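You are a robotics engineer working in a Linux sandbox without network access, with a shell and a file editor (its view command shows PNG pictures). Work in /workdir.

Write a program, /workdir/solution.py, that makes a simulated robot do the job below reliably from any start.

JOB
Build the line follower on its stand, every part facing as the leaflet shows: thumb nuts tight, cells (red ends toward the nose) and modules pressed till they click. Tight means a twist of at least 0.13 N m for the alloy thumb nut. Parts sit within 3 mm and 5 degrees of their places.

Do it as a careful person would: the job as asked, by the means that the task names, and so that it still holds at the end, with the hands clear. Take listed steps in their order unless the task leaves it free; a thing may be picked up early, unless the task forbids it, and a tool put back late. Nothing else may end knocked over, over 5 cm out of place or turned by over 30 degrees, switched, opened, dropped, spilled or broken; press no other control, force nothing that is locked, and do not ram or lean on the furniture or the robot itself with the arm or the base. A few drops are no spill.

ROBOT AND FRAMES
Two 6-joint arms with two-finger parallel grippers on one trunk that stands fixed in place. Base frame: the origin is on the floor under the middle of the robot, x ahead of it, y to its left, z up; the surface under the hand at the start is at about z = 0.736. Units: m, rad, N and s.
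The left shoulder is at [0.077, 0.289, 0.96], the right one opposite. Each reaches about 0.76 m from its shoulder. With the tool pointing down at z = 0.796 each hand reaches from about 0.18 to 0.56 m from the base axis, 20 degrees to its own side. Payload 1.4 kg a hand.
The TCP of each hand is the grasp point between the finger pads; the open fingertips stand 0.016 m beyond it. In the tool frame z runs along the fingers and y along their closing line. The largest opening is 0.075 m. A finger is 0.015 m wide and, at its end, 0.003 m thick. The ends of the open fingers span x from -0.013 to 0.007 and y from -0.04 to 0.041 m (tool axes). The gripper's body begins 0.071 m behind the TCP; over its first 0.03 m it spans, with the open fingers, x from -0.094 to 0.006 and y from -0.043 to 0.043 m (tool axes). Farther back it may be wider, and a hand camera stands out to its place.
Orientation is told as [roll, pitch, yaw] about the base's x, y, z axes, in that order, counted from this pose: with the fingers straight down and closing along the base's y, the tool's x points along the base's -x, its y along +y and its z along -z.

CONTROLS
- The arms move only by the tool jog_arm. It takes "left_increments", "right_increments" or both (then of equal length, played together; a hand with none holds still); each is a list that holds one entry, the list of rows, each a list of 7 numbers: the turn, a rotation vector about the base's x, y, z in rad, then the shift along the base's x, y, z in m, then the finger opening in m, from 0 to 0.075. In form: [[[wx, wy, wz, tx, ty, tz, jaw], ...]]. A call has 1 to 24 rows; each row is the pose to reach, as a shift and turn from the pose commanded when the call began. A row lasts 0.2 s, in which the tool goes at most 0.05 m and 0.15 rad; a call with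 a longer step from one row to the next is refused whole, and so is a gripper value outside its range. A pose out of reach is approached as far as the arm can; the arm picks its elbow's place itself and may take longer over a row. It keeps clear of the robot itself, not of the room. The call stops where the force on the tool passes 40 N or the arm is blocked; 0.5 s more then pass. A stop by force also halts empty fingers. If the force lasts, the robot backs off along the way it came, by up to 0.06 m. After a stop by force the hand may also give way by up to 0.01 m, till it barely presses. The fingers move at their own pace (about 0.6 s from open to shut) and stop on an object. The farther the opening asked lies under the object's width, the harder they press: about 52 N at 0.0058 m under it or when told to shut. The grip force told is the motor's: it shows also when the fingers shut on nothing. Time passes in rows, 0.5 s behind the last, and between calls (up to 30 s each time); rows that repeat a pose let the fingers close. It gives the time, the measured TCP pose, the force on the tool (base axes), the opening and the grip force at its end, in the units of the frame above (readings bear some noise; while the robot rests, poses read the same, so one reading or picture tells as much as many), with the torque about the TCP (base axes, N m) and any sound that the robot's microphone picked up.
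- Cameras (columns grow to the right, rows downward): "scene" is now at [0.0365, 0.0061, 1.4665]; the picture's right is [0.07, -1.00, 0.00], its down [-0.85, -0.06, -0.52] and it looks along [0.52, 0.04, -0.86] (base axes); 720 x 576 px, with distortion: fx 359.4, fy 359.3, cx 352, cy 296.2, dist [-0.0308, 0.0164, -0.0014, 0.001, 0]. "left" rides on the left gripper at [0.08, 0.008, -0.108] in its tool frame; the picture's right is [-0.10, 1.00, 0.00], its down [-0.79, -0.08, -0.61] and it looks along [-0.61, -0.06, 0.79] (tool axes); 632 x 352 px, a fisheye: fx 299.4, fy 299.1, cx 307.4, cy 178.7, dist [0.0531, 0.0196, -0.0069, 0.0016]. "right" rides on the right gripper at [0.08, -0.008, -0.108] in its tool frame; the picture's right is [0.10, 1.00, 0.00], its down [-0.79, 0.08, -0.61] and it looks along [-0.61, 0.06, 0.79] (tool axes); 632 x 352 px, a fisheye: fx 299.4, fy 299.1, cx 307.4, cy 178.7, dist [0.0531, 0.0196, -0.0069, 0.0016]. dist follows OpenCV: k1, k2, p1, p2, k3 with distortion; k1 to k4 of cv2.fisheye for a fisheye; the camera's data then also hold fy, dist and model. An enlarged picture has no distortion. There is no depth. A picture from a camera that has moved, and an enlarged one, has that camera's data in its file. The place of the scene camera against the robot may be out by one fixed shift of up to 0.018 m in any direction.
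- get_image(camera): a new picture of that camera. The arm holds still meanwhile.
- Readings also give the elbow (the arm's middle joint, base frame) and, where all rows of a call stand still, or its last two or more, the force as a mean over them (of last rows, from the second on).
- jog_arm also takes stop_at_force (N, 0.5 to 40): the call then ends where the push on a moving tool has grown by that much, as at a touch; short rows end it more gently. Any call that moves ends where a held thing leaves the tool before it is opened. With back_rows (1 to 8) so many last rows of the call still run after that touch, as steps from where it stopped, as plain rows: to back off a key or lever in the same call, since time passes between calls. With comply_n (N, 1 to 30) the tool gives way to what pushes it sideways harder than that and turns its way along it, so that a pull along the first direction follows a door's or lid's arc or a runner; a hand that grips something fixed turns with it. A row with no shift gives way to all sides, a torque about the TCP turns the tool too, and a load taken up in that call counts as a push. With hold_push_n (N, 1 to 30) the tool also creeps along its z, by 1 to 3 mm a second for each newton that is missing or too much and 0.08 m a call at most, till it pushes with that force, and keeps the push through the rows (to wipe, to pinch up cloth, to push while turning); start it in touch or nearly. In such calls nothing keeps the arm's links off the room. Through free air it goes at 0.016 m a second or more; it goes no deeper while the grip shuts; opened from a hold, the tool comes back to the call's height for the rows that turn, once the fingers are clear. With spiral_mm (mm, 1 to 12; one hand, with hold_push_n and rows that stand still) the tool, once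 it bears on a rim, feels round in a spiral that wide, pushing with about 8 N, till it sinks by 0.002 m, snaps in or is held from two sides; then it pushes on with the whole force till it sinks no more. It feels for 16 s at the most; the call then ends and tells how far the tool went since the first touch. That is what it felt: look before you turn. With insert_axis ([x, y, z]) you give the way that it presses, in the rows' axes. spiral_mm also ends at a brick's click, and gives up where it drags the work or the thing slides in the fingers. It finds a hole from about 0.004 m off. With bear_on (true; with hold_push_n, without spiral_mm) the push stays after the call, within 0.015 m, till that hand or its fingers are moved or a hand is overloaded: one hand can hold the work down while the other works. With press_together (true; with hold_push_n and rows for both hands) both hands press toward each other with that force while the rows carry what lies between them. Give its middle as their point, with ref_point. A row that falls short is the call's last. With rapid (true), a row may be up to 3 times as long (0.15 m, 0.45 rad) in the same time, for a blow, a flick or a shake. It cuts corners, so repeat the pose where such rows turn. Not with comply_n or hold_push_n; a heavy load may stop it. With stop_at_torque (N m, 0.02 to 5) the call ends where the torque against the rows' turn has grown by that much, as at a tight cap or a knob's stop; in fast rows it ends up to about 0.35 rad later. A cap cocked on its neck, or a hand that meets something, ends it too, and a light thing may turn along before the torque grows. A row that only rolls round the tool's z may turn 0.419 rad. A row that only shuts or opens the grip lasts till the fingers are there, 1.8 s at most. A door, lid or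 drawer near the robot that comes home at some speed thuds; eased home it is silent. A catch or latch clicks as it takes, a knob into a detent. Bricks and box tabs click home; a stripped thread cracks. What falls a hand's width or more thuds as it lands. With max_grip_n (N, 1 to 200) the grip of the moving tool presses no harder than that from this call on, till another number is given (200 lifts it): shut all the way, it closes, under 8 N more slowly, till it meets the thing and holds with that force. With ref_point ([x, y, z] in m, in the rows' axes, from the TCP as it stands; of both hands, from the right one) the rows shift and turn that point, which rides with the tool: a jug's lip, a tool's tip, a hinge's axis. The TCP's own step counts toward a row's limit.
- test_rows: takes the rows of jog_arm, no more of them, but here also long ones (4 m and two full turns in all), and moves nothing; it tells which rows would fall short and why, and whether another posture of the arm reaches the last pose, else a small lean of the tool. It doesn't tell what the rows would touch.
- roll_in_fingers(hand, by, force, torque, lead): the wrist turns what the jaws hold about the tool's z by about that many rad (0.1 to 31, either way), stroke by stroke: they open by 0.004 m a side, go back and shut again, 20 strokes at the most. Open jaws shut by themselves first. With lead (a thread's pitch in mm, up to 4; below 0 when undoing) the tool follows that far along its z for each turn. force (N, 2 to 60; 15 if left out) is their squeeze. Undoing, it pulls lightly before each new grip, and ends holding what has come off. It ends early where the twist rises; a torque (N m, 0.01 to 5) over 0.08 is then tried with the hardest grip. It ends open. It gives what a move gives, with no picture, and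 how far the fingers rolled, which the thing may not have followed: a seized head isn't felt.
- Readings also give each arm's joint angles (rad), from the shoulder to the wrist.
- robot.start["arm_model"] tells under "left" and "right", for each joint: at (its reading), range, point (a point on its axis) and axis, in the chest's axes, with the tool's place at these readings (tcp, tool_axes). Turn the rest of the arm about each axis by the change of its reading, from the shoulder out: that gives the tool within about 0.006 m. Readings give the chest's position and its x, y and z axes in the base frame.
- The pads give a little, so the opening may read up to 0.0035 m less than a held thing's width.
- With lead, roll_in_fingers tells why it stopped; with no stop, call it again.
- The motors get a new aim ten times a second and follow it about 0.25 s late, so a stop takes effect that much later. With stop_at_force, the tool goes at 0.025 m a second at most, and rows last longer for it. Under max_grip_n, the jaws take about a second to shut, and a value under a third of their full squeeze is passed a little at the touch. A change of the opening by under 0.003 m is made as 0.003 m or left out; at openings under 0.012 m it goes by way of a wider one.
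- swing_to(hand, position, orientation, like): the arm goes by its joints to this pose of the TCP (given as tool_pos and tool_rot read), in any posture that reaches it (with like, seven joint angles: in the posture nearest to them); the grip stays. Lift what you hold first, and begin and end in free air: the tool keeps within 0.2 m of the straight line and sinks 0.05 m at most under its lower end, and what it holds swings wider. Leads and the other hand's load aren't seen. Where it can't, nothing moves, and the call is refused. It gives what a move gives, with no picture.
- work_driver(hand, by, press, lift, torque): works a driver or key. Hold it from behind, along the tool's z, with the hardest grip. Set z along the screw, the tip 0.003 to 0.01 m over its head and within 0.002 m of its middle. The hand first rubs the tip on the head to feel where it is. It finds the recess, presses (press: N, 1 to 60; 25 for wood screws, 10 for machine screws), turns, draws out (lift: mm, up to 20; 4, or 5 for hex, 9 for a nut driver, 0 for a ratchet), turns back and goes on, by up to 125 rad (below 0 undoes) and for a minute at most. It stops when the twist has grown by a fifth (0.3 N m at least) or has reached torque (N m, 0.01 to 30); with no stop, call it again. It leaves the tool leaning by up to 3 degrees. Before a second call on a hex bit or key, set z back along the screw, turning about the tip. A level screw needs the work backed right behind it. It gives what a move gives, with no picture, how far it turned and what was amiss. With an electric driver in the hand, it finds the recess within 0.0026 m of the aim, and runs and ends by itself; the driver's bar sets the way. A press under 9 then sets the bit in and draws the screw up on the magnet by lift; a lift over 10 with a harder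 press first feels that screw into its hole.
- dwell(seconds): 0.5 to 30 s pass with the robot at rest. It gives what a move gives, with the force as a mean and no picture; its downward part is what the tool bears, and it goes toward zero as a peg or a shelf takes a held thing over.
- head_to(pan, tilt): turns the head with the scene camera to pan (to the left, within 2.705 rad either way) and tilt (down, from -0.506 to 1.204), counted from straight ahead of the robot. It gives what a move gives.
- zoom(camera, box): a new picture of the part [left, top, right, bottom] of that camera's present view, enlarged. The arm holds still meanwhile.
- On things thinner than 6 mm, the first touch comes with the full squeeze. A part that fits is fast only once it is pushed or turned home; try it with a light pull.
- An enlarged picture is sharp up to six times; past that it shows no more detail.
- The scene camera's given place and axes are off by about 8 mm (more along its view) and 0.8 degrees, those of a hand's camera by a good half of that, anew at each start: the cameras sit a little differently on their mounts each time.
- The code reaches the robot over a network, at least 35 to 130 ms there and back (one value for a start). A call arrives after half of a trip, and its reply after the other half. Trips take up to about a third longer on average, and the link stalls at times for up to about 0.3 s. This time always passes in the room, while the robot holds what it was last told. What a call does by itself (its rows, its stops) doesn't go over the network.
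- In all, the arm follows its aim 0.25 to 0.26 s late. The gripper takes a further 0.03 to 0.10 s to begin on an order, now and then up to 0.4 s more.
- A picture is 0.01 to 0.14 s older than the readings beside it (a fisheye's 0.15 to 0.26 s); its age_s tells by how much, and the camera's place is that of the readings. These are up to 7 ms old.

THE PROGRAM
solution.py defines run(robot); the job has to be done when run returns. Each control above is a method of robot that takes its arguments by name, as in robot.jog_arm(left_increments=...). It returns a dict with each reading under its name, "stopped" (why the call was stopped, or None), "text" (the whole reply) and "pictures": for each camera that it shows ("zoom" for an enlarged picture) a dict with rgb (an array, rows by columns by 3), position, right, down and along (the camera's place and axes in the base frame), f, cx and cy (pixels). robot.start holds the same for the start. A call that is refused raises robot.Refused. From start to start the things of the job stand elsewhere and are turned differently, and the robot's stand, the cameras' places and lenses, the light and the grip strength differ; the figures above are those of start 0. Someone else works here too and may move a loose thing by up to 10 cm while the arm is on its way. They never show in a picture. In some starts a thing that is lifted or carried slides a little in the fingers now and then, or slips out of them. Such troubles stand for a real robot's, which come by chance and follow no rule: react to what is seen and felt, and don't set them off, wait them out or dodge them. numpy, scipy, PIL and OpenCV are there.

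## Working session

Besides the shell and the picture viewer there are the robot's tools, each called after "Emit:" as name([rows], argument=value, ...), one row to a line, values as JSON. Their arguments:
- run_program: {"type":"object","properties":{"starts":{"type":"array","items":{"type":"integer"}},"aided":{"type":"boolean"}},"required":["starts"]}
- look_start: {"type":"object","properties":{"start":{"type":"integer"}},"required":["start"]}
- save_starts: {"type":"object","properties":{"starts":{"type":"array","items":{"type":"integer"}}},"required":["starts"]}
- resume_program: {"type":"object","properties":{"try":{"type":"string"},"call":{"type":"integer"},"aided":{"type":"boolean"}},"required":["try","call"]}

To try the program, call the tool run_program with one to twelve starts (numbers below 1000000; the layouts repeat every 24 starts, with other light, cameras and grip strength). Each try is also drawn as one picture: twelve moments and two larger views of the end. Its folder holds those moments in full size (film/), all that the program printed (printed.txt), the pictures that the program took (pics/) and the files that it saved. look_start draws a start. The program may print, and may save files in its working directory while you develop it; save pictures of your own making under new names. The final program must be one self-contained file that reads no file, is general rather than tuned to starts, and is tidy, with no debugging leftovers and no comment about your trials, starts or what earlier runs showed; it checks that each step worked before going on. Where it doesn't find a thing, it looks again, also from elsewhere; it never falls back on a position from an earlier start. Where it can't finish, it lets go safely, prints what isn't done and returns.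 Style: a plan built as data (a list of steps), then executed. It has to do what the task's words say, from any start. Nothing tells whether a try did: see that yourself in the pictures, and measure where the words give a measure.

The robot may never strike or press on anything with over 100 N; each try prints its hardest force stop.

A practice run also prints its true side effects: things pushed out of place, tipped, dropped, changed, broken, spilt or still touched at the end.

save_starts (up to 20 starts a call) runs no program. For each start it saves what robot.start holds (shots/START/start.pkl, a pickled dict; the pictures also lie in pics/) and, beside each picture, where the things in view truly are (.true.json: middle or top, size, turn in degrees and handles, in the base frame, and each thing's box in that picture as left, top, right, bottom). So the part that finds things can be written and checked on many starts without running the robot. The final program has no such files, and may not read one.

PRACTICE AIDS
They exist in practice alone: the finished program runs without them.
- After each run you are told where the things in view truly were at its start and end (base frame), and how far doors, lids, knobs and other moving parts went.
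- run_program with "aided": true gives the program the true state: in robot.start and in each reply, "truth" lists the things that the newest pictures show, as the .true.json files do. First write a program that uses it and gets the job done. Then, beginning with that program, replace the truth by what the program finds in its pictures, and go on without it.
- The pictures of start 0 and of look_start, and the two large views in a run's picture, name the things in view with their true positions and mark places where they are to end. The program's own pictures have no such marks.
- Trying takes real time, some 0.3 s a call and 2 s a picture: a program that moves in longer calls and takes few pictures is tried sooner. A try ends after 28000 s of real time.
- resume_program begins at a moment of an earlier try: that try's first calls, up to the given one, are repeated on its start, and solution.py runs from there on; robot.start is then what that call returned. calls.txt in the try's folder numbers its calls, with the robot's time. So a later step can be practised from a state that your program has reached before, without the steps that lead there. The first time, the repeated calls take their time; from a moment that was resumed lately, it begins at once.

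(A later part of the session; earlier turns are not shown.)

```bash
cd /workdir/dev; cat src/j_grips.py src/k_handle.py
```

```text
# ----------------------------------------------------------------------------
# Ways to grip the parts, and journeys from where they lie to where they belong
# ----------------------------------------------------------------------------


@dataclass(frozen=True)
class Pinch:
    """Two opposite faces of a part (mm): where they lie along an axis, and, in the other two axes,
    the rectangle that the pads can bear on and the places for the fingertips, each with a cost.
    For a pinch across two edges, these axes are slanted by so many degrees about x and y."""
    axis: int
    faces: tuple
    patch: tuple
    anchors: tuple
    slant: tuple = (0, 0)


def board_pinches(width, length):
    def anchors(half):
        return (0, 9.3, 0), (-0.4 * half, 9.3, 0.4), (0.4 * half, 9.3, 0.4)
    return [Pinch(0, (-width / 2, width / 2), (-length / 2, length / 2, 8.5, 10.1), anchors(min(length, 28) / 2)),
            Pinch(1, (-length / 2, length / 2), (-width / 2, width / 2, 8.5, 10.1), anchors(width / 2))]


PINCHES = {
    "line sensor": board_pinches(16, 24),
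    "buzzer": [*board_pinches(16, 16), *[Pinch(axis, (-1.9 * side, 15.1 * side), (-4, 4, 11.5, 11.5), ((0, 11.5, 8),), np.multiply(slant, side))
                                         for axis, slant in enumerate([(0, -34), (34, 0)]) for side in SIDES]],
    "driver": [*board_pinches(20, 28), Pinch(1, (5.6, 12.6), (-8, 8, 10.1, 18), ((0, 17, 8),))],
    "controller": [board_pinches(18, 45)[0], Pinch(1, (-23.5, 22.5), (-4, 4, 8.5, 11), ((0, 9.7, 1),)),
                   *[Pinch(1, (-19, 19), (x - 1.25, x + 1.25, 0, 8.5), ((x, 2.5, 1), (x, 4, 1))) for x in (-7.6, 7.6)]],
    "range sensor": [Pinch(1, (-22.5, 22.5), (3.1, 4.7, 10.1, 30.9), ((3.9, 16, 0), (3.9, 20.5, 0), (3.9, 25, 0.3))),
                     Pinch(0, (-8.2, 4.7), (7, 19, 15, 26), ((11, 20.5, 1.5),)),
                     Pinch(0, (-8.2, 4.7), (-19, -7, 15, 26), ((-11, 20.5, 1.5),)),
                     Pinch(2, (0, 30.9), (3.5, 5.5, -12, 12), ((4.4, 0, 2),))],
    "thumb nut": [Pinch(0, (-8.9, 8.9), (0, 0, 3, 12), ((0, 7.5, 0), (0, 5, 0.1), (0, 10, 0.1)))],
    "cell": [Pinch(1, (-9, 9), (-30, 30, 0, 0), ((0, 0, 0), (-16, 0, 8), (16, 0, 8)))],
    "drive unit": [Pinch(0, (-12.3, 12.3), (-50, -2, 0, 0), ((-36, 0, 0),)),
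                   Pinch(0, (-30, 30), (-64.5, -58.5, 0, 0), ((-61.5, 0, 0),)),
                   Pinch(1, (-65.5, -57.5), (-10, 10, 15, 28), ((0, 22, 0),))],
    "clamp bar": [Pinch(0, (-9, 9), (-42, 42, 0, 6), ((0, 3, 0), *[(y, 3, abs(y) / 60) for y in (-28, -20, 20, 28)]))],
    "deck": [Pinch(1, (-29, 29), (-74, 74, 0, 3), ((0, 1.5, 0), (-20, 1.5, 0.6), (20, 1.5, 0.6)))],
}
ROOMS = ((8 * MM, 0.0), (5 * MM, 0.3), (2.5 * MM, 1.2))
TIPPINGS = ((0, 0.0), (12 * DEG, 1.5), (35 * DEG, 50.0))
SKEWS = np.arange(-40, 41, 8) * DEG
STOP_COST = 4.0


@dataclass
class Grips:
    """Poses of the tool in a part's frame, each with the widest opening that the part itself leaves room for."""
    poses: np.ndarray
    widths: np.ndarray
    costs: np.ndarray
    widest: np.ndarray


def pierces(solid, points):
    """Whether any of some points (..., n, 3) is inside a solid."""
    return np.any([np.any(np.all(points @ solid.planes[a:b, :3].T < solid.planes[a:b, 3], axis=-1), axis=-1)
                   for a, b in zip(solid.plane_at, solid.plane_at[1:])], axis=0)


def socket_grips():
    """The fingertips stand on the deck and close on its two rear sockets; so the hand may lean, and reaches farther."""
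    poses = [frame(rot_x(lean * DEG) @ rot_z(np.pi / 2) @ TOOL_DOWN) for lean in range(0, 46, 5)]
    soles = [min(apply(pose, FINGERTIPS), key=lambda point: point[2]) * [0, 1, 1] for pose in poses]
    return [(shift(*(np.array([13.5, 0, 2.5]) * MM - sole)) @ pose, 48.7 * MM, 3.5, 59 * MM)
            for pose, sole in zip(poses, soles)]


@cache
def grips_of(kind, spacing=10):
    poses, widths, costs = [], [], []
    for pinch in PINCHES[kind]:
        axes = rot(np.radians([*pinch.slant, 0])).T
        closing, flat = axes[pinch.axis], np.delete(axes, pinch.axis, 0)
        middle, width = closing * np.mean(pinch.faces) * MM, np.ptp(pinch.faces) * MM
        u0, u1, v0, v1 = pinch.patch
        patch = np.mgrid[u0:u1 + 0.1:0.5, v0:v1 + 0.1:0.5].reshape(2, -1).T * MM @ flat + middle
        for angle, side, (u, v, cost) in itertools.product(np.arange(0, 360, spacing) * DEG, SIDES, pinch.anchors):
            along = -np.array([np.sin(angle), np.cos(angle)]) @ flat
            R = np.c_[np.cross(side * closing, along), side * closing, along]
            least = np.inf
            for past in (0, 2, 4.5, 8):
                pose = frame(R, np.array([u, v]) * MM @ flat + middle - R @ [-MM, 0, (15.5 - past) * MM])
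                x, _, z = apply(inverse(pose), patch).T / MM
                on_pad = (z < 14.3) & (z > -8) & (x < 5.5) & (x > -5.3 + 0.82 * (z - 14.7))
                length = np.sqrt(12 * (x[on_pad].var() + z[on_pad].var())) if on_pad.any() else 0
                deep = 15.5 - z[on_pad].min() if on_pad.any() else 0
                total = cost + 7 / max(length, 0.1) + 3 / max(deep, 0.1)
                if length > 4 and deep > 3 and total < least - 0.05:
                    least = total
                    poses, widths, costs = poses + [pose], widths + [width], costs + [total]
    poses, widths, costs = np.array(poses), np.array(widths), np.array(costs)
    strays = [FINGERTIPS + np.array([x, 0, z]) * 2 * MM for x, z in ((0, 0), (-1, 0), (-0.7, 0.7), (0, 1), (0.7, 0.7), (1, 0))]
    fingers = opened(np.vstack([*strays, FINGER_ROOTS]), widths + 0.002)
    free = ~(pierces(SOLIDS[kind], apply(poses, fingers)) | pierces(SOLIDS[kind], apply(poses, HAND_BODY + 0.004 * UP)))
    found = list(zip(poses[free], widths[free], costs[free], itertools.repeat(OPEN)))
    found += socket_grips() if kind == "deck" else []
    return Grips(*map(np.array, zip(*found)))


def tools_at(kind, pose, grips, tipping=0.0):
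    """The tool's pose for each likeness of a part's pose (rows) and each grip (columns).

    A tool that would lean far can lean less by tipping the part onto an edge, from where it settles by itself.
    """
    tools = (pose @ SYMMETRIES[kind])[:, None] @ grips.poses
    if not tipping:
        return tools
    tipped = tools @ frame(rot_y(-np.sign(tools[..., 2, 0]) * tipping))
    outline = apply(inverse(grips.poses), SOLIDS[kind].corners)
    tipped[..., :2, 3] += np.einsum("lgab,gb->lga", (tools - tipped)[..., :2, :3], outline.mean(1))
    tipped[..., 2, 3] += np.subtract(*(np.einsum("lgb,gnb->lgn", T[..., 2, :3], outline).min(2) for T in (tools, tipped)))
    return np.where(tools[..., 2:3, 2:3] > -np.cos(38 * DEG), tipped, np.eye(4))


def holds(hand, tools, grips, terrain, leeway=0.0, care=1, rise=0.03):
    """What it costs to hold a part with each of these tool poses (infinite where it cannot be done),
    and how far the fingers may open there. Care puts more weight on an easy posture and a free view."""
    costs, openings = np.full(tools.shape[:2], np.inf), np.zeros(tools.shape[:2])
    at = np.array(np.nonzero((tools[..., 2, 2] < -0.45) & (np.abs(tools[..., 2, 1]) < 0.62)))
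    at = at[:, terrain.clearance(apply(tools[tuple(at)], HAND_BODY[-32:]), 7) > 0.004 - 3 * leeway]
    q = hand.calibration.rough_joints(tools[tuple(at)] + np.multiply.outer([0, rise], shift(z=1) - np.eye(4))[:, None])
    effort = strain(q, 50 * leeway).max(0)
    at, q, effort = at[:, effort < 1], q[0, effort < 1], effort[effort < 1]
    if not len(q):
        return costs, openings
    tool, width = tools[tuple(at)], grips.widths[at[1]]
    body = terrain.clearance(apply(tool, HAND_BODY), 7) - 0.004 + 3 * leeway
    body = np.minimum(body, terrain.clearance(arm_spine(hand.calibration, q), ARM_RADIUS + 5) - ARM_RADIUS * MM + 10 * leeway)
    cost = (care * (3 * effort ** 2 + (np.arccos(np.minimum(-tool[:, 2, 2], 1)) / 0.8) ** 2) + 3 * tool[:, 2, 1] ** 2
            + np.where(body > 0, np.clip(1 - body / 0.01, 0, 1), np.inf) + 2 * care * (terrain.clearance(apply(tool, SIGHT_LINE)) < 0))
    tips = terrain.clearance(apply(tool, opened(FINGERTIPS, width + 0.001)))
    for room, price in ROOMS[::-1]:
        opening = np.minimum(width + 2 * room, grips.widest[at[1]])
        tips = np.minimum(tips, terrain.clearance(apply(tool, opened(FINGERTIPS, opening)), 0 if leeway else 1))
        roots = terrain.clearance(apply(tool, opened(FINGER_ROOTS, opening)), 2 if leeway else 3)
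        total = cost + price + np.where(np.minimum(tips, roots - MM) > 0.4 * MM - leeway, np.clip(1 - tips / 0.002, 0, 2), np.inf)
        better = total < costs[tuple(at)]
        costs[tuple(at[:, better])], openings[tuple(at[:, better])] = total[better], opening[better]
    return costs, openings


def free_places(kind, terrain):
    """A few places before the chassis where a part can be put down, with level ground and room round them."""
    radius = int(np.max(np.linalg.norm(SOLIDS[kind].corners - SOLIDS[kind].middle, axis=1)) / MM) + 8
    cells = np.mgrid[-0.3:0.31:0.01, -0.31:-0.04:0.01, 0:0.005:0.01].reshape(3, -1).T
    level = np.where(over_board(cells), 0, TABLE)
    to_edge = np.abs(cells[:, 1] - BOARD_LOW[1]) / MM
    cost = np.where((to_edge > radius) & (terrain.height(cells, radius) < level + MM), 0.0, np.inf)
    for reach, price in ((25, 1.0), (50, 0.5)):
        cost += price * np.clip((terrain.height(cells, radius + reach) - level) / 0.02, 0, 1.5)
    places = []
    for x in (0.02, 0.17, -0.15):
        best = np.argmin(cost + np.linalg.norm(cells - [x, -0.19, 0], axis=1) / 0.08)
        if np.isfinite(cost[best]):
            places.append(cells[best])
            cost[np.linalg.norm(cells - cells[best], axis=1) < 0.06] = np.inf
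    return places


@dataclass
class Start:
    """How a part is taken up; the shutting fingers turn it on the spot by the skew."""
    cost: float
    hand: Hand
    grip: np.ndarray
    width: float
    opening: float
    widest: float
    skew: float


class Journey:
    """The cheapest way to bring a part to its goal, with as many stops on the bench for a new grip as it takes."""

    def __init__(self, shop, part, goal):
        self.hands, self.part, self.terrain = shop.hands, part, shop.terrain(part)
        self.grips, self.stops, self.remaining = grips_of(part.kind), [goal], np.zeros(1)
        self.charted, self.widest = False, OPEN
        self.onward = {hand: self.costs(hand, goal) + self.grips.costs for hand in self.hands}

    def costs(self, hand, pose, tipping=0.0):
        tools = tools_at(self.part.kind, pose, self.grips, tipping)
        return holds(hand, tools, self.grips, self.terrain, 0, self.care(pose))[0].min(0)

    def care(self, pose):
        """An upright hand on a bent arm is steadiest, which counts at the goal, and most where a part is to be pressed."""
        return 1 if pose is not self.stops[0] else 7 if self.part.kind in SOCKETS else 1.5 if self.part.kind == "drive unit" else 4

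    def chart(self):
        """Work out what the rest of the journey costs from each way of lying at each free place."""
        kind, self.charted = self.part.kind, True
        for place in free_places(kind, self.terrain):
            for R, firm in stances(kind):
                self.stops += [lying(kind, turn, place, self.terrain) for turn in headings(kind, R, 30 * DEG) if firm]
        tipping, price = TIPPINGS[1]
        leaving, arriving = {}, {}
        for hand in self.hands:
            leaving[hand], tipped = (np.array([self.costs(hand, stop, angle) for stop in self.stops]) for angle in (0, tipping))
            arriving[hand] = np.vstack([leaving[hand][:1], np.minimum(leaving[hand], tipped + price)[1:]])
        self.remaining = np.r_[0, np.full(len(self.stops) - 1, np.inf)]
        for _ in range(5):
            self.remaining[1:] = STOP_COST + np.min([(leaving[hand] + self.onward[hand]).min(1) for hand in self.hands], 0)[1:]
            self.onward = {hand: (arriving[hand] + self.remaining[:, None]).min(0) + self.grips.costs for hand in self.hands}
        self.remaining = np.minimum(self.remaining, 10 * STOP_COST)

    def cheapest(self, grips, onward, skew=0.0):
        """The best start with some grips, given what each hand's way onward costs with each of them."""
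        kind, starts = self.part.kind, []
        tools = tools_at(kind, turn_about(rot_z(skew), self.part.middle) @ self.part.pose, grips)
        for hand in self.hands:
            costs, openings = holds(hand, tools, grips, self.terrain)
            roomy = (openings - 0.002) * np.cos(skew) > grips.widths + 0.014 * abs(np.sin(skew))
            turning = 0.1 * (3 - np.sum(tools[..., :3, :3] * hand.pose[:3, :3], axis=(2, 3)))
            costs += onward[hand] + turning + np.where(roomy, abs(skew) / 0.15, np.inf)
            at = likeness, k = np.unravel_index(np.argmin(costs), costs.shape)
            starts.append(Start(costs[at], hand, SYMMETRIES[kind][likeness] @ grips.poses[k], grips.widths[k],
                                openings[at], grips.widest[k], skew))
        return min(starts, key=lambda start: start.cost)

    def best_start(self):
        return self.cheapest(self.grips, self.onward)

    def any_start(self, spacing=10, skews=(0,)):
        """The easiest way to take the part up, wherever it may lead."""
        grips = grips_of(self.part.kind, spacing)
        return min((self.cheapest(grips, dict.fromkeys(self.hands, grips.costs), skew) for skew in skews), key=lambda start: start.cost)

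    def start(self):
        if self.best_start().cost > STOP_COST + 3 and not self.charted:
            self.chart()
        start = self.best_start()
        if not np.isfinite(start.cost):
            start = self.any_start(2.5, SKEWS)
        if not np.isfinite(start.cost):
            raise Trouble(f"there is no way to grip the {self.part.kind}")
        self.widest = start.widest
        say('start', self.part.kind, start.cost, start.hand.hand, 'width', start.width / MM, start.opening / MM, 'skew', start.skew / DEG, 'along', (self.part.pose @ start.grip)[:3, 2], 'tip', apply(start.grip, np.array([0, 0, .016])) / MM, len(self.stops))  #D
        return start

    def next_stop(self, hand, aside=False):
        """Where the hand takes the part as it holds it now: the pose, whether it is the goal, and how far to open."""
        if aside and not self.charted:
            self.chart()
        grip, best = Grips(*(np.array([value]) for value in (inverse(hand.hold), hand.width, 0, self.widest))), (np.inf,)
        for (tipping, price), k in itertools.product(TIPPINGS, np.argsort(self.remaining)):
            if self.remaining[k] + price < best[0] and (k or not (aside or tipping)):
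                tools = tools_at(self.part.kind, self.stops[k], grip, tipping)
                costs, openings = holds(hand, tools, grip, self.terrain, 1.5 * MM, self.care(self.stops[k]))
                cost, at = costs.min() + price + self.remaining[k], (np.argmin(costs), 0)
                best = (cost, tools[at] @ hand.hold, k == 0, openings[at]) if cost < best[0] else best
        if len(best) == 1 and not self.charted:
            self.chart()
            return self.next_stop(hand)
        if len(best) == 1:
            raise Trouble(f"there is no place to put the {self.part.kind} down")
        say('stop', best[0], best[2], apply(best[1], self.part.solid.middle) / MM, 'tilt', np.degrees(np.arccos(np.clip(best[1][2, 2], -1, 1))), 'along', (best[1] @ inverse(hand.hold))[:3, 2], best[3] / MM)  #D
        return best[1:]
# ----------------------------------------------------------------------------
# Picking up and putting down
# ----------------------------------------------------------------------------

SQUEEZE = 0.008
HOVER = 0.03


def backed(tool, distance):
    """A pose of the tool, drawn back in the plane of its fingers and as steeply as may be."""
    closing = tool[:3, 1]
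    return shift(*(distance * unit(UP - closing * closing[2]))) @ tool


def nearest_likeness(kind, pose, reference):
    """Of the poses in which a part looks the same, the one that is turned least from another."""
    likenesses = pose @ SYMMETRIES[kind]
    return likenesses[np.argmax(np.sum(likenesses[:, :3, :3] * reference[:3, :3], axis=(1, 2)))]


def see_held(shop, hand, view):
    """Find how a part sits in the fingers; it may have slid or turned between the pads."""
    tool, solid = view.pose @ inverse(hand.mount), hand.held.solid
    others = shop.landmarks() + shop.clutter() + [(gripper(hand.gap), tool)]
    axes, pivot = np.kron(np.eye(2), tool[:3, :3]), apply(tool, np.array([0, 0, 0.012]))

    def fitted(expected, start, spread, reaches):
        prior = axes @ stiffness(np.array([1, 3 * spread, 1]) * DEG, np.array([1.5 * spread, 0.5, 0.4 * spread]) * MM) @ axes.T
        fit = fit_edges([view], [(solid, expected)], others, pivot, 4 * prior, reaches, start @ inverse(expected), 4)
        return fit, fit.motion @ expected

    fit, pose = fitted(tool @ hand.first_hold, tool @ hand.hold, 1, (16, 8, 4, 3))
    if fit.match < min(0.6, hand.match - 0.1):
        guesses = []
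        for angle in np.array([0, -10, 10, -22, 22, -36, 36]) * DEG:
            turned = turn_about(rot(tool[:3, 1] * angle), pivot) @ tool @ hand.hold
            for score, turn in search_shift(view, [(solid, turned)], others, 0.1 * view.f):
                guesses.append((score * (1 - 0.4 * abs(angle)), shift(*(apply(turn, pivot) - pivot)) @ turned))
        starts = [guess for _, guess in sorted(guesses, key=lambda guess: -guess[0])[:3]]
        ray = unit(pivot - view.pose[:3, 3])
        starts = [shift(*(depth * MM * ray)) @ start for start in starts for depth in (0, 7, -7)]
        slid = max([(fit, pose)] + [fitted(start, start, 5, (14, 7, 4, 3)) for start in starts], key=lambda item: item[0].worth)
        say('  slide search', fit.match, fit.worth, slid[0].match, slid[0].worth, fmt(axes.T @ twist_of(slid[1] @ inverse(pose), pivot)))  #D
        if slid[0].match > fit.match + 0.1:
            fit, pose = slid
            hand.first_hold = inverse(tool) @ pose
    say('  held', fit.match, fmt(axes.T @ twist_of(pose @ inverse(tool @ hand.hold), pivot)))  #D
    hand.hold, hand.match = inverse(tool) @ pose, fit.match
    snap('held', view, shop.landmarks() + hand.bodies(tool), shop.clutter())  #D
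    if 0 < fit.match < 0.3:
        raise Trouble(f"the {hand.held.kind} does not show in the fingers")


def inspect(shop, hand, width=0.0):
    """Look at a held part and at what is round it."""
    solid = hand.held.solid
    width = max(width, 0.13, norm(solid.high - solid.low) + 0.03)
    see_held(shop, hand, shop.look(hand, apply(hand.load, solid.middle), width))


def close_on(shop, part, start):
    """From above a part, bring the fingers round it and shut them."""
    hand, grip, width = start.hand, start.grip, start.width
    tool = part.pose @ grip
    hand.approach(tool)
    say('  at grip', fmt(difference(hand.pose, tool)))  #D
    hand.settle(tool, apply(tool, np.array([0, 0, 0.014])), np.diag(1 / np.r_[[min(0.03, 0.5 * MM / width)] * 3, MM, MM, 0.8 * MM]))
    miss = inverse(hand.pose) @ tool
    say('  settled', fmt(difference(hand.pose, tool)), hand.force)  #D
    if norm(miss[:3, 3]) > 0.004:
        raise Trouble(f"the fingers do not get round the {part.kind}")
    hand.grip(max(width - SQUEEZE, 0))
    say('  gripped', hand.gap / MM, 'of', width / MM, hand.reply[hand.hand + '_grasp_force'])  #D
    if not width - 0.0042 < hand.gap < width + 0.001 + 0.02 * abs(start.skew):
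        raise Trouble(f"the fingers have missed the {part.kind}")
    in_plane = difference(inverse(hand.pose) @ tool, np.eye(4)) * [0, 1, 0, 1, 0, 1]
    hand.hold = hand.first_hold = moved(np.eye(4), in_plane) @ inverse(grip)
    hand.held, hand.width, hand.weight, hand.match = part, width, WEIGHTS.get(part.kind, 0.0), 1.0
    part.on_rest = part.on_chassis = False
    shop.parts.remove(part)


def pick_up(shop, journey):
    """Take the part of a journey from where it lies; gives the hand that holds it."""
    part = journey.part
    for _ in range(3):
        start, expected = journey.start(), part.pose
        hand, skew = start.hand, inverse(expected) @ turn_about(rot_z(start.skew), part.middle) @ expected
        grip, hand.jaw = skew @ start.grip, start.opening
        shop.travel(hand, hand.joints(backed(expected @ grip, HOVER)))
        check_on(shop, hand, part)
        part.pose = nearest_likeness(part.kind, part.pose, expected)
        change = difference(part.pose @ grip, expected @ grip)
        say('  found off by', fmt(change))  #D
        if norm(change[3:]) < 0.005 and norm(change[:3]) < 9 * DEG:
            part.pose = part.pose @ skew
            close_on(shop, part, start)
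            hand.follow(hand.line(backed(hand.pose, HOVER), 0.011))
            inspect(shop, hand)
            return hand
    raise Trouble(f"the {part.kind} is never where it was seen")


def let_go(shop, hand, opening):
    """Open the fingers, so that the part belongs to the bench again."""
    part = hand.give_up()
    shop.parts.append(part)
    hand.grip(opening)
    return part


def withdraw(hand):
    hand.follow(hand.line(backed(hand.pose, 0.024), 0.009))


def put_down(shop, hand, pose, opening):
    kind, terrain = hand.held.kind, shop.terrain()
    shop.travel(hand, hand.joints(shift(z=0.02) @ pose @ inverse(hand.hold)))
    inspect(shop, hand, 0.3)
    tool = pose @ inverse(hand.hold)
    fingers = apply(tool, opened(FINGERTIPS, [hand.width, opening]).reshape(-1, 3))
    tool = shift(z=max(0.0, -terrain.clearance(fingers))) @ tool
    hand.approach(tool)
    say('  put down', fmt(difference(hand.load, pose)), hand.force)  #D
    part = let_go(shop, hand, opening)
    part.pose = lying(kind, settled(kind, pose[:3, :3]), part.middle, terrain)
    withdraw(hand)
```

```bash
cd /workdir/dev; cat src/l_fit.py src/n_plan.py; cat z2.py z3.py
```

```text
# ----------------------------------------------------------------------------
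# Fitting a held part to its seat
# ----------------------------------------------------------------------------

ABOVE_GATE = 3.2 * MM
FEELING = np.array([(0, 0), (1, 0), (-1, 0), (0, 1), (0, -1)]) * 0.5 * MM


@dataclass(frozen=True)
class Gate:
    """A narrow place on a part's way down (mm and degrees): how high above the seat it is, how far
    the part may be off there along x and y and turned about each axis, how far aside it is best led
    and how far below it the part has surely passed."""
    height: float
    play: tuple
    turns: tuple
    aside: tuple = (0, 0)
    through: float = 1.8

    def gauge(self, slant):
        """What counts is how far a part is from the slanted line along which it will be dipped."""
        skew = np.eye(6)
        skew[3:5, 5] = -slant[:2]
        return skew / np.r_[np.radians(self.turns), np.multiply([*self.play, 2.0], MM)][:, None]


def height_over(hand, goal):
    middle = hand.held.solid.middle
    return apply(hand.load, middle)[2] - apply(goal, middle)[2]


def watch(shop, hand):
    """Look at the held part near its seat, where there is no room to make up for a big slide."""
    hold = hand.hold
    inspect(shop, hand)
    slide = difference(hand.hold, hold)
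    if norm(slide[:3]) > 6 * DEG or norm(slide[3:]) > 4 * MM:
        raise Trouble(f"the {hand.held.kind} has slid in the fingers")


def line_up(shop, hand, target, point, gauge):
    """Bring the held part to a pose: roughly at first, and finely once the camera has seen it close by."""
    for _ in range(3):
        hand.settle(target @ inverse(hand.hold), point, gauge / 3, 2)
        watch(shop, hand)
        miss = twist_of(target @ inverse(hand.load), point)
        say('  line up', fmt(miss), gauge @ miss)  #D
        if norm(miss[3:]) < 5 * MM:
            break
    hand.settle(target @ inverse(hand.hold), point, gauge, 8)
    say('  lined  ', gauge @ twist_of(target @ inverse(hand.load), point))  #D


def rub(hand, target, point, gate, width):
    """Let a part that bears lightly on a rim wander round a pose below it, so that it can drop in."""
    angles = np.arange(1, 15) * np.pi / 3.5
    sizes = width * np.minimum(1, np.linspace(4, 0.5, len(angles)))
    twists = [np.r_[0, 0, 0.5 * gate.turns[2] * DEG * np.sin(1.5 * angle), MM * np.cos(angle), MM * np.sin(angle), 0] for angle in angles]
    path = [hand.joints(motion(size * twist, point) @ target @ inverse(hand.hold)) for size, twist in zip(sizes, twists)]
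    hand.send(hand.aims_along(hand.q, [*path, hand.joints(target @ inverse(hand.hold))])[0])


def pass_gate(shop, hand, goal, gate, floor):
    """The part is dipped in by the shoulder alone: with all other joints at rest its way is known best."""
    way = shift(*gate.aside * np.full(2, MM)) @ goal
    height = gate.height * MM
    point = apply(way, hand.held.solid.middle * [1, 1, 0]) + height * UP
    depth = min(height - floor + 0.5 * MM, 4.5 * MM)
    passed = height - min(0.4 * depth, gate.through * MM)
    for toward, across in FEELING:
        if height_over(hand, goal) < passed:
            return
        sight = unit((point - hand.camera[:3, 3]) * [1, 1, 0])
        swing = hand.calibration.jacobian(hand.q, point)[3:, 1]
        offset = toward * sight + across * np.cross(UP, sight)
        start = shift(*(offset + height * UP + ABOVE_GATE * swing / swing[2])) @ way
        if height_over(hand, start) < -2 * MM:
            hand.follow(hand.line(shift(z=MM - height_over(hand, start)) @ hand.pose, 0.002))
        elif height_over(hand, start) > 2.5 * MM:
            hand.approach(start @ inverse(hand.hold))
        line_up(shop, hand, start, point, gate.gauge(swing / swing[2]))
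        fall = height_over(hand, goal) - height
        dipped = [hand.q + np.eye(6)[1] * sink / -swing[2] for sink in fall + depth * np.array([0, 0.45, 1, 1])]
        hand.send(list(hand.aim_for(np.array(dipped), np.eye(6)[1])))
        say('  dipped', fmt(difference(hand.load, goal)), 'gate', gate.height, hand.force)  #D
        if height_over(hand, goal) > height - 0.75 * depth:
            watch(shop, hand)
            say('  seen  ', fmt(difference(hand.load, goal)))  #D
        for width in (1.5, 3):
            if height_over(hand, goal) > passed:
                rub(hand, shift(z=height - depth) @ way, point, gate, width)
                watch(shop, hand)
                say('  rubbed', fmt(difference(hand.load, goal)))  #D
    if height_over(hand, goal) > passed:
        raise Trouble(f"the {hand.held.kind} does not go into its seat")


def press_home(shop, hand, goal, gate):
    """Press harder and harder until the part clicks, and then once more, as its seat may have a second catch."""
    for force in (19, 26, 30, 32, 32):
        clicked = hand.clicks
        hand.bear_down(apply(hand.load, hand.held.solid.middle), force * np.array([0.3, 0.6, 0.85, 1, 1, 1, 0.6, 0.25, 0]))
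        say('  pressed', force, hand.clicks, fmt(difference(hand.load, goal)), hand.force)  #D
        if clicked:
            return
        if not hand.clicks:
            watch(shop, hand)
            miss = difference(hand.load, goal)
            say('  seen  ', fmt(miss))  #D
            if norm(miss[3:5]) > 1.5 * MM or norm(miss[:3]) > 4 * DEG:
                hand.follow(hand.line(shift(z=gate.height * MM + ABOVE_GATE - miss[5]) @ hand.pose, 0.002))
                pass_gate(shop, hand, goal, gate, 0)
    if not hand.clicks:
        raise Trouble(f"the {hand.held.kind} does not click")


def insert(shop, hand, goal, gates):
    """Lead the held part down through its gates until it rests."""
    margin = 0.014 + 2 * np.sqrt(hand.calibration.doubt(hand.joints(goal @ inverse(hand.hold)))[5, 5])
    above = shift(*gates[0].aside * np.full(2, MM), gates[0].height * MM + margin) @ goal
    shop.travel(hand, hand.joints(above @ inverse(hand.hold)))
    inspect(shop, hand, 0.2)
    hand.clicks = 0
    for gate, floor in zip(gates, [gate.height * MM + ABOVE_GATE for gate in gates[1:]] + [0]):
        pass_gate(shop, hand, goal, gate, floor)
    if height_over(hand, goal) > 1.5 * MM:
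        hand.approach(shift(z=-0.5 * MM) @ goal @ inverse(hand.hold))
    say('  down', fmt(difference(hand.load, goal)), hand.force)  #D
# ----------------------------------------------------------------------------
# The plan, in the order of the leaflet, and its execution
# ----------------------------------------------------------------------------


@dataclass(frozen=True)
class Step:
    """A part, its seat (mm and degrees) on the chassis or on an earlier step's part, the gates on its way and how it is made fast."""
    name: str
    kind: str
    base: "Step | None"
    seat: tuple
    gates: tuple
    fastening: str = "none"


NEAR_BED, FAR_BED = ((Gate(26, (2, 1.5), (2, 2, 2), (0, 3 * side)), Gate(7.5, (0.8, 0.5), (1, 3, 1), (0, -0.2 * side)))
                     for side in SIDES)
BAR_POSTS = (Gate(17.2, (0.6, 0.6), (1.5, 1.5, 1.5)), Gate(6, (0.6, 1), (1.5, 1.5, 1.5)))
STUD = (Gate(6.5, (0.55, 0.55), (2, 2, 3)),)
CELL_HOLDER = (Gate(15, (0.6, 1.5), (4, 1.5, 1.5), (-0.7, 0)), Gate(9.4, (0.4, 0.9), (4, 1, 1), (0.2, 0), 0.8))
TWO_STUDS = (Gate(14, (0.7, 0.7), (1.5, 0.8, 0.45)),)
SOCKET = (Gate(3.5, (0.45, 0.7), (1.2, 1.2, 1.2), (0, 0.6)),)

DECK = Step("upper deck", "deck", None, (12, 0, 54, 0), TWO_STUDS)
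PLAN = [
    Step("near drive unit", "drive unit", None, (114, -8.4, 36.5, 0), NEAR_BED),
    Step("far drive unit", "drive unit", None, (114, 8.4, 36.5, 180), FAR_BED),
    Step("clamp bar", "clamp bar", None, (114, 0, 48.8, 0), BAR_POSTS),
    Step("nut on the clamp bar", "thumb nut", None, (114, 0, 54.8, 0), STUD, "screw"),
    Step("far cell", "cell", None, (12.25, 17.5, 35, 0), CELL_HOLDER, "click"),
    Step("near cell", "cell", None, (12.25, -17.5, 35, 0), CELL_HOLDER, "click"),
    DECK,
    Step("front nut on the deck", "thumb nut", None, (-48, 0, 57, 0), STUD, "screw"),
    Step("rear nut on the deck", "thumb nut", None, (72, 0, 57, 0), STUD, "screw"),
    Step("buzzer", "buzzer", DECK, (-31, 0, 5.5, 0), SOCKET, "click"),
    Step("driver", "driver", DECK, (-2, 0, 5.5, 0), SOCKET, "click"),
    Step("controller", "controller", DECK, (29, 0, 5.5, 0), SOCKET, "click"),
    Step("range sensor", "range sensor", None, (-78.1, 0, 26.5, 0), SOCKET, "click"),
    Step("far line sensor", "line sensor", None, (-114.1, 29, 26.5, 0), SOCKET, "click"),
    Step("near line sensor", "line sensor", None, (-114.1, -29, 26.5, 0), SOCKET, "click"),
]
TRIES = 8


def fitted_in(shop, step):
    return next((part for part in shop.parts if part.fitted == step.name), None)


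def seat_of(shop, step):
    seat = frame(rot_z(step.seat[3] * DEG), np.array(step.seat[:3]) * MM)
    if step.base is None:
        return seat
    base = fitted_in(shop, step.base)
    return (base.pose if base else seat_of(shop, step.base)) @ seat


def bring_forward(shop):
    """Parts that the growing robot would put out of reach are first laid in front of it."""
    for part in [part for part in shop.parts if not part.on_rest and part.middle[1] > 0]:
        last = max(k for k, step in enumerate(PLAN) if step.kind == part.kind)
        now, later = (Journey(shop, part, seat_of(shop, PLAN[last])) for _ in range(2))
        later.terrain = Terrain([(SOLIDS[step.kind], seat_of(shop, step)) for step in PLAN[:last]], now.terrain)
        if abs(part.middle[0]) < 0.22 and not later.any_start().cost < now.any_start().cost + 1:
            hand = pick_up(shop, now)
            pose, _, opening = now.next_stop(hand, aside=True)
            put_down(shop, hand, pose, opening)


def fetch(shop, step, seat):
    """Take up a part for a seat, with stops for a new grip if need be; gives the hand, the part's pose in the seat and the opening there."""
    journeys = [Journey(shop, part, seat) for part in shop.parts if part.kind == step.kind and not part.fitted]
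    if not journeys:
        raise Trouble(f"no {step.kind} is to be found")
    journey = min(journeys, key=lambda journey: (not journey.part.on_chassis, journey.best_start().cost))
    for _ in range(6):
        hand = pick_up(shop, journey)
        pose, arrived, opening = journey.next_stop(hand)
        if arrived:
            return hand, pose, opening
        put_down(shop, hand, pose, opening)
    raise Trouble(f"the {step.kind} cannot be turned the right way up")


def sits(shop, hand, part, pose):
    """Whether a part is seen in its seat, from where the hand is or else from two other places."""
    cameras = []
    for turn in range(3):
        if turn:
            hand, q = shop.viewpoint(part.middle, 0.19, shop.hands, 0.5, cameras)
            shop.travel(hand, q)
        cameras.append(hand.camera[:3, 3])
        if locate(shop, hand, part, [pose, part.pose]):
            miss = twist_of(part.pose @ inverse(nearest_likeness(part.kind, pose, part.pose)), part.middle)
            if norm(miss[3:]) < 2.8 * MM and norm(miss[:3]) < 4.8 * DEG:
                return True
    return False


def carry_out(shop, step):
    """Bring a part to its seat, make it fast and see that it sits."""
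    seat, part = seat_of(shop, step), fitted_in(shop, step)
    if part is None:
        hand, pose, opening = fetch(shop, step, seat)
        checkpoint('held', shop)  #D
        hand.held.thread = THREAD * (step.fastening == "screw")
        pose = shift(z=hand.held.thread) @ pose
        insert(shop, hand, pose, step.gates)
        if step.fastening == "click":
            press_home(shop, hand, pose, step.gates[-1])
        part = let_go(shop, hand, opening)
        part.on_chassis = True
        withdraw(hand)
        if not sits(shop, hand, part, pose):
            if step.fastening != "click":
                raise Trouble(f"the {step.kind} does not sit right")
            print(f"The {step.name} has clicked, but is not seen to sit right.")
            part.pose = pose
        part.fitted = step.name
    if step.fastening == "screw" and not sits(shop, Spanner(shop, part, seat).tighten(), part, nearest_likeness(part.kind, seat, part.pose)):
        raise Trouble("the thumb nut is not all the way down")


def recover(shop):
    """After a trouble, get both hands empty and clear."""
    for hand in shop.hands:
        if hand.held and hand.empty:
            lose(shop, hand.give_up())
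        elif hand.held:
            pose, _, opening = Journey(shop, hand.held, hand.load).next_stop(hand, aside=True)
            put_down(shop, hand, pose, opening)
        elif hand.gap > hand.jaw + 0.002:
            hand.grip(min(hand.gap + 0.008, OPEN))
        way = shop.way_up(hand, hand.q, shop.terrain())[1:]
        if way and hand is shop.working:
            hand.follow(way)


def attempt(shop, action):
    """Try an action again and again, with things put in order after each trouble; gives the last trouble if all fail."""
    trouble = None
    for _ in range(TRIES):
        try:
            if trouble:
                recover(shop)
                search(shop)
            return action(shop)
        except (Trouble, shop.robot.Refused, ValueError) as error:
            say('TROUBLE', error if isinstance(error, Trouble) else traceback.format_exc()[-700:], show=True)  #D
            trouble = error
    return trouble


def learn_mounts(shop):
    for hand in shop.hands:
        hand.learn_mount()


def find_parts(shop):
    search(shop, [(hand, np.array([-x * hand.side, y, 0])) for hand in shop.hands[::-1]
                  for x, y in ((0.12, -0.08), (0.38, -0.12), (0.25, 0.07))])


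def stand_clear(shop):
    recover(shop)
    for hand in sorted(shop.hands, key=lambda hand: hand is not shop.working):
        shop.travel(hand, shop.folded(hand))


def run(robot):
    shop, steps = Workshop(robot), list(PLAN)
    trouble = attempt(shop, learn_mounts) or attempt(shop, find_parts)
    checkpoint('ready', shop)  #D
    if not trouble:
        attempt(shop, bring_forward)
    while steps and not trouble:
        say('=== STEP', len(PLAN) - len(steps), steps[0].name)  #D
        trouble = attempt(shop, partial(carry_out, step=steps[0]))
        checkpoint(f'after{len(PLAN) - len(steps)}', shop)  #D
        steps = steps if trouble else steps[1:]
    if steps:
        print(f"Stopped because {trouble}. Not done: {', '.join(step.name for step in steps)}.")
    if attempt(shop, stand_clear):
        print("Not done: the hands could not be drawn back.")
def truth_report(shop, true, kinds=None):
    o = []
    for t in REC.truth:
        k = KINDS[t['name']]
        c = apply(inverse(true), np.array(t['centre'])) / MM
        if (kinds is None or k in kinds) and abs(c[0]) < 150 and abs(c[1]) < 80: o.append(f"{k[:5]} {np.round(c, 1)} y{t['yaw'] - np.degrees(np.arctan2(true[1, 0], true[0, 0])):.0f} t{t.get('tilt')}")
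    say('TRUTH', *o)
def do_steps(shop, steps, tries=4):
    globals()['TRIES'] = tries
    fails = 0
    for i in steps:
        step = PLAN[i]; t0 = REC.t; c0 = REC.calls
        say('=== STEP', i, step.name)
        if attempt(shop, partial(carry_out, step=step)):
            print('FAILED at step', i); fails += 1
            if i in (0, 1, 2, 6) or fails > 2 or attempt(shop, recover): break
        if getattr(shop, 'true', None) is not None: truth_report(shop, shop.true, [step.kind, 'chassis'])
        say('done', i, round(REC.t - t0), 's', REC.calls - c0, 'calls')
        checkpoint(f'after{i}', shop)
    attempt(shop, stand_clear)
def begin(robot):
    globals()['TRIES'] = 3
    if BLOB:
        shop = restore(BLOB)
        have = [p.kind for p in shop.parts + shop.lost + [h.held for h in shop.hands if h.held]]
        shop.lost += [Part(k, None) for k in set(LOOSE) for _ in range(LOOSE.count(k) - have.count(k))]
        if any(h.held for h in shop.hands): recover(shop)
        search(shop)
        return shop
    true = true_board(robot.start['truth']) if any(t['name'] == 'clamp bar' for t in robot.start.get('truth', [])) and any(t['name'] == 'upper deck' for t in robot.start['truth']) else None
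    shop = Workshop(robot); shop.true = true
    assert not (attempt(shop, learn_mounts) or attempt(shop, find_parts))
    say('PARTS', *[f'{p.kind[:4]} {np.round(p.middle / MM)}' for p in shop.parts[4:]], 'LOST', *[p.kind for p in shop.lost])
    checkpoint('ready', shop)
    attempt(shop, bring_forward)
    checkpoint('cleared', shop)
    return shop
def experiment(robot):
    shop = begin(robot)
    do_steps(shop, [i for i, step in enumerate(PLAN) if not fitted_in(shop, step)])
```

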